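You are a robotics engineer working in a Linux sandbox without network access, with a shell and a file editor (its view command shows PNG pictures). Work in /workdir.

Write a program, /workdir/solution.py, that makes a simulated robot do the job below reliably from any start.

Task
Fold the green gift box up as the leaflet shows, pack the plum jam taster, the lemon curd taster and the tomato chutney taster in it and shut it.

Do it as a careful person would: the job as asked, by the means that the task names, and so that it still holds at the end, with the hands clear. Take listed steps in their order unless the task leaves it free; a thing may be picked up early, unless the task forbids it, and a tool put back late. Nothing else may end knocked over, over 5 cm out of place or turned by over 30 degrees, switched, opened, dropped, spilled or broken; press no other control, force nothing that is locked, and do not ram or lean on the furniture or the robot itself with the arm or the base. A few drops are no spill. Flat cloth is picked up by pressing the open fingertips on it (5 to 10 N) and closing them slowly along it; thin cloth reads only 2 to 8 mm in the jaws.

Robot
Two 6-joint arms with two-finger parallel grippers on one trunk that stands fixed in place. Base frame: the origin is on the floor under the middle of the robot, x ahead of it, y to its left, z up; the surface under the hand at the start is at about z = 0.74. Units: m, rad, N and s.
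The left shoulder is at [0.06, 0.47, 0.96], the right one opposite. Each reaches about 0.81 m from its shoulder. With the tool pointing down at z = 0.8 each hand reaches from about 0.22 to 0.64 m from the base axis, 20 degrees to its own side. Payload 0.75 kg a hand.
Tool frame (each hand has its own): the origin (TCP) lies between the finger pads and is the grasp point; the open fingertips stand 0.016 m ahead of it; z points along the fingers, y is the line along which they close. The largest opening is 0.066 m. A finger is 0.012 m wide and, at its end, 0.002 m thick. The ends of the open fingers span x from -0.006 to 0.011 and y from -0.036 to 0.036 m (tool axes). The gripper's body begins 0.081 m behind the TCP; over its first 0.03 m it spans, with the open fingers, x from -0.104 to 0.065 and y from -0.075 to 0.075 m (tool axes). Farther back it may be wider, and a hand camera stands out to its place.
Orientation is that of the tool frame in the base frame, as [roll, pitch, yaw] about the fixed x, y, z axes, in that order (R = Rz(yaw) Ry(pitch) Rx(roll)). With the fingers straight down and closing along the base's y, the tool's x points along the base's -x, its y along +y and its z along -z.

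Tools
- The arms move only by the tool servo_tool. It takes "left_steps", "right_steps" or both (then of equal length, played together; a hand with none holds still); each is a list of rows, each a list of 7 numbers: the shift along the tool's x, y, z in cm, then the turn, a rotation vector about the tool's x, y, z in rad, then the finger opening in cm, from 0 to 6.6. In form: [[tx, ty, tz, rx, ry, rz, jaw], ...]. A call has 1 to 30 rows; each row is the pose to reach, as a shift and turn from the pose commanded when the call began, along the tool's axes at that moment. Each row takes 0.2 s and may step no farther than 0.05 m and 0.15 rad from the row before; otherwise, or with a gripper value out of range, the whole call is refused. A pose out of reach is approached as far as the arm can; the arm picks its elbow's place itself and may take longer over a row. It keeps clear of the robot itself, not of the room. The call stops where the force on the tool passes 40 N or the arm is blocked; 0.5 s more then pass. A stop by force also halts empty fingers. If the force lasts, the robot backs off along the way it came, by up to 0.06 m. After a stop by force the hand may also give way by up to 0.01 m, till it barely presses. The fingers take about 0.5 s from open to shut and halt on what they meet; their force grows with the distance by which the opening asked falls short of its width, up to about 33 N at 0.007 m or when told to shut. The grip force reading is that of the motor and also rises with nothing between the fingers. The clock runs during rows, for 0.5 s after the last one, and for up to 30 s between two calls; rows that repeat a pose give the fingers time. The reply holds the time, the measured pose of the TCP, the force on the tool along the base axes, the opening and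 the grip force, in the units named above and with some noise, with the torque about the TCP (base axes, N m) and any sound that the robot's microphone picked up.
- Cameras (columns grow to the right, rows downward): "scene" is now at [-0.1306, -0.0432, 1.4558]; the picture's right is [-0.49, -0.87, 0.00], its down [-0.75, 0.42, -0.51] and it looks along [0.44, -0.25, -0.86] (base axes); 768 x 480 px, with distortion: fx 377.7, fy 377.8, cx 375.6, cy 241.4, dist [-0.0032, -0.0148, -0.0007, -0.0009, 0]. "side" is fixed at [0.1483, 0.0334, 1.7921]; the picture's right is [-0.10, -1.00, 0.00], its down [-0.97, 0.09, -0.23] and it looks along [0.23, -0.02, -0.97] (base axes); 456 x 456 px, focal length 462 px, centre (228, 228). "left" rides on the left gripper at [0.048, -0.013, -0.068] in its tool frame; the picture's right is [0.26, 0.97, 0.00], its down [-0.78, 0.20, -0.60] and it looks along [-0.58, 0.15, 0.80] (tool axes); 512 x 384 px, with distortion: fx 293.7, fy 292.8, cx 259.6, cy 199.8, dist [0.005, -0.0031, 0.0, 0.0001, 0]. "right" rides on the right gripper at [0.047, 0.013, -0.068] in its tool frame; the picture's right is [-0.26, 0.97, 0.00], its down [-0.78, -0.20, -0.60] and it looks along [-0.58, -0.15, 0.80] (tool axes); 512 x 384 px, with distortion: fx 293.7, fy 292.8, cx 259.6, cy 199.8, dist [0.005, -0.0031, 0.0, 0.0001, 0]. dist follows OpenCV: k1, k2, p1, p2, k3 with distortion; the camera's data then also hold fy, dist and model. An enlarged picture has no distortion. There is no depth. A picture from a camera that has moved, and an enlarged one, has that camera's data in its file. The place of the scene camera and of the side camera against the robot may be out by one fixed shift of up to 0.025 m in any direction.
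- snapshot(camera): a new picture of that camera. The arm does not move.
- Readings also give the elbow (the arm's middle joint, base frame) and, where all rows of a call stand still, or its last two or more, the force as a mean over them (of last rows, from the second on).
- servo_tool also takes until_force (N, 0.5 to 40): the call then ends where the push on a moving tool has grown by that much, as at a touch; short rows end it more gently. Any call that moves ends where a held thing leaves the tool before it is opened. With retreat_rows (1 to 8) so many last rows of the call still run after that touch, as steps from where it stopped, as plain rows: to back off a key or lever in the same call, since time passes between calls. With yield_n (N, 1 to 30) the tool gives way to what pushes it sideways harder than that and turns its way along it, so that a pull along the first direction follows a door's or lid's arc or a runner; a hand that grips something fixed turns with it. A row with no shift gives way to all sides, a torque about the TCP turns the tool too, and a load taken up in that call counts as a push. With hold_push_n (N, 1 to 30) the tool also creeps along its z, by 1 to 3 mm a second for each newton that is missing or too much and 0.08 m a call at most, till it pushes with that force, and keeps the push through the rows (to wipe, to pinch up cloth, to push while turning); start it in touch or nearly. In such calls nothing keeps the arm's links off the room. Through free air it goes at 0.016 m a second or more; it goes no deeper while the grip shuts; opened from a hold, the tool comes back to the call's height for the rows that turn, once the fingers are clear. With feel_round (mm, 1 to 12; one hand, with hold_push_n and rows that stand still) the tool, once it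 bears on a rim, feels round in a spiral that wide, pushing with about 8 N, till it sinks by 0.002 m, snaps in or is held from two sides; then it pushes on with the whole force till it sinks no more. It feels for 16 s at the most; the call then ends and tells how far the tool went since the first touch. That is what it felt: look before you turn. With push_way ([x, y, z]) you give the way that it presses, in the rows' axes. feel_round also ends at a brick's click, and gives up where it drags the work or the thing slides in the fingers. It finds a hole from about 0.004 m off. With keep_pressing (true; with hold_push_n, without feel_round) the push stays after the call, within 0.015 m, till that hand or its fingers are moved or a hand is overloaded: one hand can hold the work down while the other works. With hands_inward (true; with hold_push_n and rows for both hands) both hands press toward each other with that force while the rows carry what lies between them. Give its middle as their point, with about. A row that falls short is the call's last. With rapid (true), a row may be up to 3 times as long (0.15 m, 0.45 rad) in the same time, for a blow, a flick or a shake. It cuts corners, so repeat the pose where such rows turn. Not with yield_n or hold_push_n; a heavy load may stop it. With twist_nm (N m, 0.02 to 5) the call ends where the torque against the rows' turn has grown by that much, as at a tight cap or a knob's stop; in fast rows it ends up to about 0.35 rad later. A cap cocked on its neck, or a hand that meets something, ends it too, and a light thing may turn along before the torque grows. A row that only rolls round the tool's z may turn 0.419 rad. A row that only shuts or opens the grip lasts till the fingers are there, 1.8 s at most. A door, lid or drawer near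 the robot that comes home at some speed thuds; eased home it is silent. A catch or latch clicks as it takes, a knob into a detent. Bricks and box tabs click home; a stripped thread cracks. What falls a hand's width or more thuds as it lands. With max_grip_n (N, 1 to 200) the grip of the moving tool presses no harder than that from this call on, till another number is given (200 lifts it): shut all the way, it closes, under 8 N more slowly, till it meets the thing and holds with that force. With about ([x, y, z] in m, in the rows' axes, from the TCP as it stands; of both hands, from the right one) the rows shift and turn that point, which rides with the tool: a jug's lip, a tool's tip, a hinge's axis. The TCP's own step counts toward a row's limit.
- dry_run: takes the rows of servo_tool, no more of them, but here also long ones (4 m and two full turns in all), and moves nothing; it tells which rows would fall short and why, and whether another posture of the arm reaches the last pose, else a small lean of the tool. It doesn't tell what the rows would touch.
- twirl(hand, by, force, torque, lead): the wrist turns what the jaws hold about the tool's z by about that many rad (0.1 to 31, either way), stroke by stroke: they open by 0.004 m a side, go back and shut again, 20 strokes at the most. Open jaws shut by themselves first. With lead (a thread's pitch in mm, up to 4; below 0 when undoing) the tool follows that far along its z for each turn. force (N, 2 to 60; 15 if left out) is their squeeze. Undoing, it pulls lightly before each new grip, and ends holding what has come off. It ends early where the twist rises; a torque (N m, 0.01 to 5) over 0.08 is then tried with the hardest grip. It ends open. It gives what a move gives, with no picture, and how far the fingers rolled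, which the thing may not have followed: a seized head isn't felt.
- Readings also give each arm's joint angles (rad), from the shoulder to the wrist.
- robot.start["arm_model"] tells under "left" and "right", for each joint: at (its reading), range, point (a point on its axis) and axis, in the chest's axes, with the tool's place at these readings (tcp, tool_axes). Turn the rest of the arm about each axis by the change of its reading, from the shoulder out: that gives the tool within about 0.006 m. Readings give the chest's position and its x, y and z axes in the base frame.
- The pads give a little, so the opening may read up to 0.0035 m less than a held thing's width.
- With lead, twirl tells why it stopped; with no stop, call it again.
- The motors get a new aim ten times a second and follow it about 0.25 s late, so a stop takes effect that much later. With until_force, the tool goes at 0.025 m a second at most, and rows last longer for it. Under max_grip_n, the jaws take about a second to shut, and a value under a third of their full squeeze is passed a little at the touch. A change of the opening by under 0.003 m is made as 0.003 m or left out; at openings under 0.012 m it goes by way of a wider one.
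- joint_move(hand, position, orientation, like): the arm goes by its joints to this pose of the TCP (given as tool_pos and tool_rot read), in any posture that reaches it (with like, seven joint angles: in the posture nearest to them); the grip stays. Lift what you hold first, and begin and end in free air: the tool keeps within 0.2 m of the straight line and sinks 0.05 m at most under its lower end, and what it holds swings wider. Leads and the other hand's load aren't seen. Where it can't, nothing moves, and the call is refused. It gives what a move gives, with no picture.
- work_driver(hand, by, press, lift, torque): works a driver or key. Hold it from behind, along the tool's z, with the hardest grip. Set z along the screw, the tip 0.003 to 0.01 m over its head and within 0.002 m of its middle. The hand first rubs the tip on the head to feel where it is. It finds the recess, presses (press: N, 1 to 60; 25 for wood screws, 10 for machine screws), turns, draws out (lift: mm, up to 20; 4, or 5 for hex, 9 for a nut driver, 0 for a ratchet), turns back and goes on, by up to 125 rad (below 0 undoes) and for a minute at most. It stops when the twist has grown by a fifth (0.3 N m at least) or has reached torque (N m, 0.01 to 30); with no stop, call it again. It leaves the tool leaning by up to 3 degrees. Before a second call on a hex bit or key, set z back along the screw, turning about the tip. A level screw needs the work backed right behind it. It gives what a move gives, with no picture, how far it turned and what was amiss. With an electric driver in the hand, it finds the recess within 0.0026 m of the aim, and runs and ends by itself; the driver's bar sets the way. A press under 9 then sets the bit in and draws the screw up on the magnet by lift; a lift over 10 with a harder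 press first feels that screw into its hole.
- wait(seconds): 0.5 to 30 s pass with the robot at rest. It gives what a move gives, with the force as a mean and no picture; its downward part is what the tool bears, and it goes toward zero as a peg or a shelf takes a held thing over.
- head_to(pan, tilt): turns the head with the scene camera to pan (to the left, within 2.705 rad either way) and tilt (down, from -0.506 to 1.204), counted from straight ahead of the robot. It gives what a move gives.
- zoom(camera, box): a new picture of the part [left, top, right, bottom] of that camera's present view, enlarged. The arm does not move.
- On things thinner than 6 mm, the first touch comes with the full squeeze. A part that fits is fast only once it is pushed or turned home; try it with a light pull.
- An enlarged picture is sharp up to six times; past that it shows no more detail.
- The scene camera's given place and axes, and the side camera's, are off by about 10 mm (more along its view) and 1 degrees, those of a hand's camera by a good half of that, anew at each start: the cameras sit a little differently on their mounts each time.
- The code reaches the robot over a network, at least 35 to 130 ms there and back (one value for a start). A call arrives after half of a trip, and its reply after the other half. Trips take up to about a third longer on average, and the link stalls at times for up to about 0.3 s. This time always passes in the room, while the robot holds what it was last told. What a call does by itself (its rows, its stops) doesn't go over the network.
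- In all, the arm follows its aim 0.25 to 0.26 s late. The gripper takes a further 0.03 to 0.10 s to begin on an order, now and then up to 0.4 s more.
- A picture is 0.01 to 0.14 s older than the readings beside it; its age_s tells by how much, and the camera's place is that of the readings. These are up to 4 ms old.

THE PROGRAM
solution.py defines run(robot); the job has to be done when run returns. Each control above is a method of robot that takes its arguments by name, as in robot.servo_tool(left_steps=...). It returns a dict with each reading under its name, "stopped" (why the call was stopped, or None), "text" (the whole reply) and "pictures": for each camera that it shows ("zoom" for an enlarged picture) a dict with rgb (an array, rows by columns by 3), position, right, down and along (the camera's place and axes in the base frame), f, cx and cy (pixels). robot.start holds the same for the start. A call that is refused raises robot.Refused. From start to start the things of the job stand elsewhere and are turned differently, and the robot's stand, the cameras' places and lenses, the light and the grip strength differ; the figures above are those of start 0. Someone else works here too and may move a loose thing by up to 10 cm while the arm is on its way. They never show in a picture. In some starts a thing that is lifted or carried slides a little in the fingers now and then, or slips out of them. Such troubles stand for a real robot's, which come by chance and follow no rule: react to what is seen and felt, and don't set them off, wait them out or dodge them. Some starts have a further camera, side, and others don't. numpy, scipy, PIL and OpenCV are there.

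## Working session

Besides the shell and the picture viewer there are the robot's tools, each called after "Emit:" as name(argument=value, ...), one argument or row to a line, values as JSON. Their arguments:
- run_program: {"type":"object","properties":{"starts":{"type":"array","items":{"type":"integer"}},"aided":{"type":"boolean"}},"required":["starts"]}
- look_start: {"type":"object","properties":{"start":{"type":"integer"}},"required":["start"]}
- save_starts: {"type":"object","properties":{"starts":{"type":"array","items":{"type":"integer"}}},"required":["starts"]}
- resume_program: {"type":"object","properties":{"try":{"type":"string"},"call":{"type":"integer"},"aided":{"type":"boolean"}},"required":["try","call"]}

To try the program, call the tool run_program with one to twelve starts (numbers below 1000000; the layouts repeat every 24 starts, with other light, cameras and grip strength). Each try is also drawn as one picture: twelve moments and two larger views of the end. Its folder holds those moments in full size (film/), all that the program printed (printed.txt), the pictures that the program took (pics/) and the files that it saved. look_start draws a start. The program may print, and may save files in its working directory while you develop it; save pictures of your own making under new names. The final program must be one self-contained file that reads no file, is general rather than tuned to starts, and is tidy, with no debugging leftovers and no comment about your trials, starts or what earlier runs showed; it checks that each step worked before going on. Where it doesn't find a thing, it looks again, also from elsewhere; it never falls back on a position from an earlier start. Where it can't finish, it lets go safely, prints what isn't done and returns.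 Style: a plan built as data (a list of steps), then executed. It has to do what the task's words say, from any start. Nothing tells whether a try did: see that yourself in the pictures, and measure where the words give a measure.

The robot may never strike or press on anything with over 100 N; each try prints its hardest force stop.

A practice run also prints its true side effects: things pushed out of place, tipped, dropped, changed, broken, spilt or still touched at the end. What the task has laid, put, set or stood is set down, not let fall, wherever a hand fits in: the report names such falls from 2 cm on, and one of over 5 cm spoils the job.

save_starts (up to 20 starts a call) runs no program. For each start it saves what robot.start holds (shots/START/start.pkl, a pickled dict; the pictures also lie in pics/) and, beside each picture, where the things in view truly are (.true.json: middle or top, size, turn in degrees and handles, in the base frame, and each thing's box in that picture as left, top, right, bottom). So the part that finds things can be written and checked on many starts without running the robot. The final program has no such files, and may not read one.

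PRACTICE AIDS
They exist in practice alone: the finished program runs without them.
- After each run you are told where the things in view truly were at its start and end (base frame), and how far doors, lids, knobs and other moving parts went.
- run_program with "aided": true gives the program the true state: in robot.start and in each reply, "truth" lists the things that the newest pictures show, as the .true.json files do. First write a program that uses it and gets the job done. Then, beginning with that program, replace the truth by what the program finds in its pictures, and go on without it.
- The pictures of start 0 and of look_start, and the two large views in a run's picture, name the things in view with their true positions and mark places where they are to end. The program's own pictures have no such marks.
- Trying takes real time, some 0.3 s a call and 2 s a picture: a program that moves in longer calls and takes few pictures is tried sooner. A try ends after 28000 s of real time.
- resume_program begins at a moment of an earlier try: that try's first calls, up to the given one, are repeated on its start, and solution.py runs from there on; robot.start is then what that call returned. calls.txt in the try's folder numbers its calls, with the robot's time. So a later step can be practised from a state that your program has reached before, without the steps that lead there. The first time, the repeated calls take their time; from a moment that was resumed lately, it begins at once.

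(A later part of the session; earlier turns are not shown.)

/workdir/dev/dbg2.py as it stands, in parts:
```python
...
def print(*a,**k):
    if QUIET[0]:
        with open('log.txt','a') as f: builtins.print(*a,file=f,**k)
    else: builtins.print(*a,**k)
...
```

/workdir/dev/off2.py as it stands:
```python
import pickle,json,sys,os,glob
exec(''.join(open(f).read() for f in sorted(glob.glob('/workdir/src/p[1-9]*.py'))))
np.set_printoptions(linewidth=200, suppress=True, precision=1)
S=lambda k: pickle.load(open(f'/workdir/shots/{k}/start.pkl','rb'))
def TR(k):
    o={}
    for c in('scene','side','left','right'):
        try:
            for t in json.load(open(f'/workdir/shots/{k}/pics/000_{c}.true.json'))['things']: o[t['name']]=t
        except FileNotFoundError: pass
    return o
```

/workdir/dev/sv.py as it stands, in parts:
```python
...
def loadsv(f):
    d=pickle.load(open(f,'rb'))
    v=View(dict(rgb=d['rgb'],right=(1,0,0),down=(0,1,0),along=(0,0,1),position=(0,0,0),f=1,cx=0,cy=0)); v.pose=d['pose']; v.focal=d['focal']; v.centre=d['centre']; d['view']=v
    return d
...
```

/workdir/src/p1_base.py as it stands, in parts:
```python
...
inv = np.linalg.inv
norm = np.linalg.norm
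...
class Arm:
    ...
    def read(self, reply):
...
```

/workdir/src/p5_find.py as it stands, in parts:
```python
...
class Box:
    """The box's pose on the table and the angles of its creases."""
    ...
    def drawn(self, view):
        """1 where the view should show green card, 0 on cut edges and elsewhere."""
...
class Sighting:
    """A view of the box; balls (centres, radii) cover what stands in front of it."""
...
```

```bash
cd /workdir; grep -n "raise_back_wall\|release\|take" runs/088_start15/trace.txt | cut -d: -f2- | cut -c1-150 | head -50; echo; awk '$1>=180 && $1<=226' runs/087_start19/trace.txt | cut -c1-150 | head -50
```

```text
185 raise_back_wall:1562 L[-36,264,303] m91.9,-149.1,110.3 p0,0,0 F-3,-2,-2 w66 R[12,-48,6] m-0.8,-0.6,0.1 p0,0,-30 F-1,0,30 w60 box6,0,1,0 lbe=22
186 raise_back_wall:1562 L[55,115,413] m-81.0,-4.3,-249.8 p0,0,0 F-0,-0,2 w66 R|F32 m-1,-1,0 box6,0,1,0
187 raise_back_wall:1562 L[-26,111,163] m120.8,28.0,-80.0 p0,0,0 F-3,-0,2 w66 R|F31 m-1,-1,0 box6,0,1,0
188 raise_back_wall:1563 L[102,138,29] m-1.4,-0.3,0.4 p0,0,0 F-3,-0,2 w60 R|F31 m-1,-1,0 box6,0,1,0
189 raise_back_wall:1563 L[102,138,29] m-0.7,-0.8,-0.1 p0,0,0 F-2,-1,2 w60 R|F32 m-1,-1,0 box6,0,1,0
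190 raise_back_wall:1563 L[102,138,29] m-0.1,-0.5,-0.2 p0,0,0 F-3,-1,1 w60 R|F31 m-1,-1,0 box6,0,1,0
191 raise_back_wall:1564 L[102,81,28] m0.1,1.3,-0.1 p0,0,0 F3,1,-2 w60 R|F32 m-1,-1,0 box6,0,1,0 lbe=26
192 raise_back_wall:1565 L[100,91,16] m0.6,0.9,-1.5 p0,0,0 F3,-1,-4 w20 R|F31 m-1,-1,1 box6,0,1,-1 bw=3 lbe=34
193 raise_back_wall:1565 L[97,96,21] m0.5,2.9,-0.9 p-1,0,1 F0,-1,0 w4 R|F5 m0,-1,1 box6,0,2,-1 bw=18
194 raise_back_wall:1565 L[97,96,21] m1.1,2.4,2.7 p-1,0,1 F2,-1,-8 w4 R|F27 m-0,-1,1 box7,0,3,-1 t1 bw=20 lbe=32
195 raise_back_wall:1565 L[97,96,21] m1.1,1.9,3.2 p0,-1,-1 F1,0,-5 w4 R|F25 m0,-1,1 box7,0,3,-1 t1
196 raise_back_wall:1565 L[97,96,21] m1.6,1.5,1.7 p1,-2,-4 F3,1,-5 w4 R|F22 m0,-1,1 box8,0,2,-1
197 raise_back_wall:1565 L[97,96,21] m1.9,1.7,1.1 p1,-3,-5 F0,-1,-2 w4 R|F23 m0,-1,0 box8,0,1,-2
198 raise_back_wall:1565 L[88,96,34] m2.4,3.0,-1.3 p1,-3,-5 F-1,2,2 w3 R|F25 m0,-1,0 box8,0,2,-2 bw=45 lbe=18
199 raise_back_wall:1565 L[88,96,34] m2.2,2.6,-0.8 p-0,-3,-4 F-2,4,0 w3 R|F25 m0,-1,0 box8,0,2,-2
200 raise_back_wall:1565 L[88,96,34] m1.5,2.5,-0.4 p-1,-4,-4 F-0,5,-0 w3 R|F26 m0,-1,0 box8,0,2,-2 bw=47
201 raise_back_wall:1565 L[88,96,34] m0.9,2.7,0.2 p-1,-4,-4 F-1,4,-0 w2 R|F26 m0,-2,0 box8,0,2,-2
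202 raise_back_wall:1565 L[78,97,41] m4.7,2.6,-2.2 p-1,-5,-4 F0,3,-2 w2 R|F28 m0,-1,0 box8,0,2,-2 bw=62 lbe=4
203 raise_back_wall:1565 L[78,97,41] m3.3,2.5,-0.7 p-3,-5,-2 F4,5,-4 w2 R|F28 m0,-1,1 box8,0,3,-2 t1
204 raise_back_wall:1565 L[78,97,41] m2.7,2.5,-0.4 p-3,-5,-1 F5,7,-4 w2 R|F31 m-0,-1,1 box8,0,3,-2 t1 bw=64
205 raise_back_wall:1565 L[78,97,41] m2.3,2.6,0.3 p-4,-5,-1 F3,6,-4 w2 R|F28 m0,-1,1 box8,0,3,-2 t1
206 raise_back_wall:1565 L[69,97,45] m0.3,-2.0,2.3 p-4,-5,-1 F3,4,-2 w6 R|F27 m-1,-1,1 box7,0,2,-1 bw=79 lbe=2
207 raise_back_wall:1565 L[69,97,45] m-0.2,-0.5,1.7 p-3,-4,-2 F0,1,-1 w5 R|F4 m-3,-0,2 box1,1,3,2 t1 bw=66 lbe=-4
208 raise_back_wall:1565 L[69,97,45] m-4.2,-8.4,1.7 p-3,-4,-2 F3,3,-1 w5 R|F29 m-4,0,1 box-0,1,1,2 bw=70 lbe=-5
209 raise_back_wall:1565 L[69,97,45] m-4.3,-8.7,1.7 p-2,-2,-2 F1,-0,-0 w5 R|F27 m-4,0,1 box-0,1,1,2
210 raise_back_wall:1565 L[69,97,45] m-3.6,-7.6,1.0 p-1,0,-3 F0,-1,1 w5 R|F27 m-4,0,1 box-0,1,1,2
211 raise_back_wall:1565 L[65,70,46] m5.1,9.0,-0.1 p-0,2,-3 F4,2,-3 w7 R|F26 m-4,0,1 box-0,1,1,2 bw=65 lbe=1
212 raise_back_wall:1565 L[65,70,46] m2.8,3.6,0.6 p-1,-0,-4 F5,2,-3 w7 R|F26 m-4,0,1 box-0,1,1,2 bw=67
213 raise_back_wall:1565 L[65,70,46] m1.3,0.1,1.0 p-2,-1,-4 F3,1,-3 w7 R|F27 m-4,0,1 box-0,1,1,2 bw=69 lbe=-1
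214 raise_back_wall:1565 L[58,70,47] m1.7,-0.7,1.4 p-2,-1,-4 F7,1,-1 w7 R|F26 m-4,0,1 box-0,1,1,2 bw=76 lbe=1
215 raise_back_wall:1565 L[58,70,47] m0.9,-0.9,1.3 p-2,-1,-5 F6,0,-1 w7 R|F26 m-4,0,1 box-0,1,1,2
216 raise_back_wall:1566 L[60,70,47] m-5.9,-1.0,2.2 p-4,-0,-12 F-1,0,17 w3 R|F24 m-4,0,1 box-0,1,1,2 bw=84 lbe=-3
217 release:1456 L[60,70,47] m-7.3,-1.8,1.7 p-4,-0,-12 F0,-0,17 w2 R[4,-59,141] m3.4,4.7,23.4 p0,0,0 F1,2,-1 w60 box-11,8,1,-5 lbe=4
218 release:1237 L[60,70,47] m-7.5,-1.7,1.6 p-4,-0,-12 F-0,2,18 w2 R[4,-59,141] m-26.0,-100.9,107.6 p0,0,0 F2,5,1 w60 box-12,8,1,-5
219 release:1237 L[60,70,47] m-7.6,-1.8,1.7 p-4,-0,-12 F-1,1,17 w2 box-12,8,1,-5
220 raise_back_wall:1569 L[51,70,47] m-8.3,-1.0,1.7 p-4,-0,-12 F-0,1,16 w2 box-12,8,1,-6 bw=95
221 raise_back_wall:1569 L[51,70,47] m-7.3,-1.0,2.0 p-1,-1,-12 F-4,-0,15 w2 box-13,9,1,-6
222 raise_back_wall:1569 L[51,70,47] m-4.6,-1.4,1.6 p1,-1,-12 F-7,0,14 w2 box-11,9,1,-7
223 raise_back_wall:1569 L[51,70,47] m-4.1,-1.4,1.7 p1,-1,-12 F-7,-0,15 w2 box-11,9,2,-7
224 raise_back_wall:1569 L[42,70,45] m3.3,-0.4,1.8 p3,-1,-11 F-2,1,11 w2 box-2,10,1,-7 bw=106
225 raise_back_wall:1569 L[42,70,45] m3.1,-0.3,1.7 p2,0,-11 F-3,-2,11 w2 box-2,10,1,-7
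226 raise_back_wall:1569 L[42,70,45] m2.1,-0.2,1.4 p1,1,-11 F-1,-4,12 w2 box-2,10,1,-7 bw=108
227 raise_back_wall:1569 L[42,70,45] m1.6,-0.3,1.2 p0,1,-11 F-0,-5,10 w2 box-2,10,1,-7
228 raise_back_wall:1569 L[34,70,41] m2.5,0.8,2.0 p1,2,-10 F-1,-2,10 w2 box-2,10,2,-7 bw=119
229 raise_back_wall:1569 L[34,70,41] m2.2,1.0,1.2 p0,2,-10 F-1,-2,8 w2 box-2,10,1,-7 lbe=2
230 raise_back_wall:1569 L[34,70,41] m2.1,1.0,1.2 p-0,2,-10 F-0,-2,9 w2 box-2,10,1,-7
231 raise_back_wall:1569 L[34,70,41] m2.0,1.0,1.1 p-1,1,-10 F0,-2,8 w2 box-2,10,1,-7
232 raise_back_wall:1569 L[27,70,36] m2.8,1.9,1.1 p0,1,-9 F-1,0,8 w2 box-2,10,1,-7 bw=130
233 raise_back_wall:1569 L[27,70,36] m2.6,1.9,1.1 p-0,1,-9 F-1,-1,7 w2 box-2,10,1,-7
234 raise_back_wall:1569 L[27,70,36] m2.5,1.9,1.0 p-1,0,-9 F1,-1,6 w2 box-2,10,1,-7
awk: fatal: cannot open file `runs/087_start19/trace.txt' for reading: No such file or directory
```

```bash
cd /workdir; cat > dev/t38.py <<'EOF'
exec(open('/workdir/dev/sv.py').read())
def mis(sg,box):
    im=box.drawn(sg.view); k=np.ones((7,7),np.uint8)
    g=sg.evidence>0; b=sg.evidence<0
    return (g&(cv2.dilate(im,k)==0)).sum()/max(g.sum(),1),(b&(cv2.erode(im,k)>0)).sum()/max(g.sum(),1),g.sum()/max(im.sum(),1)
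for run in sys.argv[1:]:
    out=[]
    for f in sorted(glob.glob(f'/workdir/runs/{run}/sv*.pkl'),key=lambda f:int(f.split('sv')[-1][:-4])):
        d=loadsv(f); sg=Sighting(d['view'],d['balls']); box=Box(*d['fit']); a,b,c=mis(sg,box)
        e=norm((inv(d['T'])@box.pose)[:2,3]) if d['T'] is not None else -1
        out.append(f"{f.split('sv')[-1][:-4]}:e{e:.0f} n{d['support']} {100*a:.1f}/{100*b:.1f}/{100*c:.0f}")
    print(run,' | '.join(out))
EOF
python3 dev/t38.py 087_start15 087_start19 090_start19
```

```text
087_start15 7:e23 n303 2.1/0.2/75 | 49:e22 n310 1.8/0.2/75 | 52:e3 n311 1.9/0.2/75 | 53:e3 n304 1.8/0.2/75 | 56:e3 n262 0.3/0.2/71 | 84:e5 n354 3.9/0.2/102 | 85:e5 n365 3.9/0.2/102 | 88:e5 n283 2.6/0.2/94 | 110:e5 n365 3.4/0.3/102 | 111:e5 n364 3.9/0.3/102 | 146:e5 n369 3.9/0.3/102 | 149:e6 n360 3.9/0.3/102 | 152:e6 n289 4.7/0.3/84 | 164:e6 n303 4.9/0.3/81 | 183:e6 n318 4.9/0.2/81 | 184:e6 n321 5.0/0.2/81 | 222:e97 n29 11.9/6.5/103 | 223:e98 n27 12.2/6.1/104 | 226:e99 n31 12.3/5.8/105 | 237:e98 n26 11.1/6.2/103 | 238:e98 n29 12.4/6.1/105 | 241:e98 n27 12.2/6.0/104 | 255:e97 n28 11.1/6.3/103 | 256:e97 n27 12.1/6.0/104 | 259:e97 n29 12.2/5.9/105 | 272:e97 n26 10.9/6.4/103 | 273:e96 n30 12.0/6.0/104 | 276:e97 n31 12.3/5.7/105 | 289:e98 n27 11.4/5.8/105 | 290:e98 n29 13.1/5.4/106 | 293:e103 n38 15.3/3.6/113 | 295:e104 n44 14.9/3.5/113 | 304:e103 n40 13.1/3.9/111 | 305:e103 n47 15.2/3.5/113 | 308:e103 n47 15.1/3.4/113 | 319:e105 n46 13.3/3.8/111 | 320:e104 n49 15.4/3.6/113 | 323:e104 n47 15.0/3.4/113 | 334:e103 n44 13.2/3.8/111 | 335:e103 n47 15.1/3.4/113 | 338:e103 n51 14.9/3.4/113 | 348:e102 n48 13.0/3.7/111
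087_start19 7:e1 n416 3.1/0.2/102 | 42:e2 n421 2.5/0.2/102 | 45:e1 n424 2.5/0.2/101 | 46:e1 n419 2.6/0.2/102 | 50:e1 n365 1.7/0.2/100 | 74:e1 n412 0.0/0.2/99 | 75:e1 n408 0.1/0.2/99 | 79:e1 n359 0.2/0.2/97 | 101:e1 n389 0.0/0.2/99 | 102:e1 n380 0.1/0.2/99 | 137:e1 n376 0.1/0.2/99 | 140:e1 n383 0.0/0.2/99 | 143:e0 n311 0.1/0.6/83 | 156:e1 n318 0.1/0.6/78 | 173:e1 n335 0.0/0.6/78 | 174:e1 n325 0.1/0.6/78 | 226:e1 n317 7.2/0.1/106 | 227:e1 n306 6.6/0.1/105 | 228:e1 n320 6.5/0.1/105 | 230:e1 n325 6.5/0.1/105 | 239:e1 n361 8.8/0.1/108 | 242:e1 n306 7.5/0.1/103 | 252:e0 n323 9.7/0.2/97 | 284:e1 n300 11.7/0.3/96 | 285:e1 n323 11.7/0.3/96 | 311:e1 n312 11.8/0.3/96 | 312:e1 n321 11.8/0.3/96 | 337:e1 n311 12.5/0.5/95 | 338:e1 n328 12.4/0.5/95 | 342:e1 n363 10.8/0.1/109 | 344:e1 n307 12.3/1.3/95 | 357:e1 n286 9.9/1.0/105 | 359:e1 n252 10.5/1.0/103 | 370:e1 n257 11.6/1.1/94 | 415:e1 n311 11.5/0.3/95 | 416:e1 n307 11.5/0.3/95 | 464:e1 n322 12.2/0.3/94 | 465:e1 n341 11.7/0.3/93 | 487:e1 n316 11.8/0.4/93 | 490:e1 n353 10.4/0.0/107 | 492:e2 n291 10.7/0.1/103 | 498:e2 n319 11.7/0.3/94 | 520:e2 n342 11.7/0.3/94 | 523:e1 n360 10.3/0.0/107 | 524:e1 n373 10.2/0.0/106 | 526:e1 n351 10.5/0.5/104 | 540:e1 n299 10.3/0.7/107 | 542:e1 n268 10.8/0.8/104 | 552:e1 n282 11.9/1.1/95 | 574:e1 n325 12.0/0.3/95 | 575:e1 n326 12.0/0.3/95 | 597:e1 n299 11.9/0.3/90 | 598:e1 n302 11.7/0.3/90 | 601:e1 n327 10.1/0.0/104 | 603:e1 n289 10.7/1.0/98 | 617:e2 n370 7.0/0.1/102 | 619:e2 n361 7.7/0.1/103 | 632:e2 n376 0.0/0.1/90 | 693:e4 n169 1.4/0.9/98 | 694:e2 n326 1.9/0.2/97 | 696:e2 n240 3.8/1.7/77 | 708:e2 n303 4.9/0.2/101 | 710:e2 n294 6.3/0.2/102 | 719:e2 n275 0.7/0.3/91 | 739:e5 n139 5.0/1.7/102 | 740:e2 n215 1.7/0.4/99 | 742:e2 n246 2.7/1.0/74 | 756:e2 n275 5.6/0.1/103 | 758:e2 n267 8.5/0.1/106 | 772:e2 n264 2.0/0.2/94
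090_start19 598:e1 n302 11.5/0.5/92 | 601:e1 n337 10.0/0.1/106 | 603:e1 n289 10.6/1.2/100 | 617:e2 n373 7.0/0.1/103 | 619:e2 n369 7.6/0.1/103 | 630:e2 n375 0.0/0.1/91
```

```bash
cd /workdir; python3 dev/sv.py 2,640 087_start19:487,520; grep -n "rim" -A3 runs/087_start19/log.txt | head -20;  cat runs/089_start19/log.txt; grep "hook\|lift_rim\|seat" runs/089_start19/trace.txt | cut -c1-150 | head -24
```

```text
31:#464 t637 lift the rim of the right side wall
32-  FAILED 487 []
33:Could not lift the rim of the right side wall: the right inner crease stands at 2 degrees.
34:#489 t692 lift the rim of the right side wall (try 2)
35-  station shift [ 0. 32.]
36-  FAILED 520 []
37:Could not lift the rim of the right side wall: the right inner crease stands at 3 degrees.
38:#522 t756 lift the rim of the right side wall (try 3)
39-  station shift [ 0. 32.]
40-  s540 [345 257] -13 err[1 1]0 n299 fw=79/87
41-  s542 [345 257] -13 err[1 1]0 n268 fw=79/87
#464 t0 lift the rim of the right side wall
  FAILED 485 []
Could not lift the rim of the right side wall: the right inner crease stands at 0 degrees.
466 hook:1528 L[-6,30,5] m0.5,-0.6,1.2 p0,0,-21 F-2,-1,26 w40 R[136,-737,304] m-155.2,427.2,-83.2 p0,0,0 F-0,-4,-1 w55 box-1,-0,1,-0 lfe=94 fw=80 lbe=
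467 hook:1528 L|F26 m1,-1,1 R[-19,-309,221] m24.6,103.6,-108.0 p0,0,0 F-1,-7,0 w55 box-1,-0,1,-0
468 seat:1525 L|F26 m1,-1,1 R[5,-199,10] m1.4,-2.9,-3.2 p0,0,0 F0,0,1 w64 box-1,-0,1,-0
469 seat:1525 L|F27 m1,-1,1 R[5,-199,10] m-0.3,-0.7,-0.1 p0,0,0 F1,5,-3 w64 box-1,-0,1,-0
470 seat:1526 L|F25 m1,-1,1 R[5,-194,5] m-0.2,-0.2,-0.8 p-0,5,-1 F-0,-16,4 w65 box-1,-0,1,-0
471 hook:1530 L|F27 m1,-0,1 R[5,-191,25] m-0.2,-2.3,-7.6 p-0,5,-2 F1,-8,-2 w65 box-1,-0,1,-0 row=2 riw=3 rwt=3
472 hook:1531 L|F27 m1,-0,1 R[5,-191,25] m0.1,-1.2,-4.8 p-0,5,-2 F1,-8,-1 w65 box-1,-0,1,-0 row=-0 riw=7 rwt=7
473 hook:1532 L|F28 m1,-0,1 R[5,-200,12] m-1.2,1.0,-0.9 p0,0,0 F1,7,-1 w64 box-1,-0,1,-0 riw=1 rwt=1
474 seat:1525 L|F26 m1,-0,1 R[5,-199,10] m-1.0,0.7,0.8 p0,0,0 F-0,-5,1 w64 box-1,-0,1,-0
475 seat:1525 L|F27 m1,-0,1 R[5,-199,10] m-0.4,0.3,-1.2 p0,0,0 F-0,-3,1 w64 box-1,-0,1,-0
476 seat:1525 L|F28 m1,-0,1 R[5,-199,10] m-1.9,-1.0,-0.5 p0,0,0 F1,0,-2 w64 box-1,-0,1,-0
477 seat:1525 L|F27 m1,-0,1 R[5,-199,10] m-1.5,0.3,0.8 p0,0,0 F-0,6,-3 w64 box-1,-0,1,-0
478 seat:1526 L|F26 m1,-0,1 R[5,-194,5] m0.1,0.4,-0.6 p-0,4,-1 F-2,-16,6 w65 box-1,-0,1,-0
479 hook:1534 L|F25 m1,-0,1 R[5,-189,22] m0.6,-4.4,-9.5 p-0,3,-1 F-0,-6,-2 w65 box-1,-0,1,-0 row=2
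480 hook:1535 L|F28 m1,1,1 R[5,-161,56] m1.3,-1.3,-3.9 p-0,1,-2 F-0,-9,1 w64 box0,1,1,1 row=9 riw=28 rwt=16
481 lift_rim:1541 L|F27 m1,1,1 R[5,-161,56] m1.3,-0.7,-3.3 p-0,1,-2 F-1,-8,1 w64 box0,1,1,1
482 lift_rim:1543 L|F27 m1,1,1 R[5,-203,93] m-0.6,1.2,-0.8 p0,0,0 F-0,1,-3 w64 box0,1,1,1 row=1 riw=12 rwt=5
```

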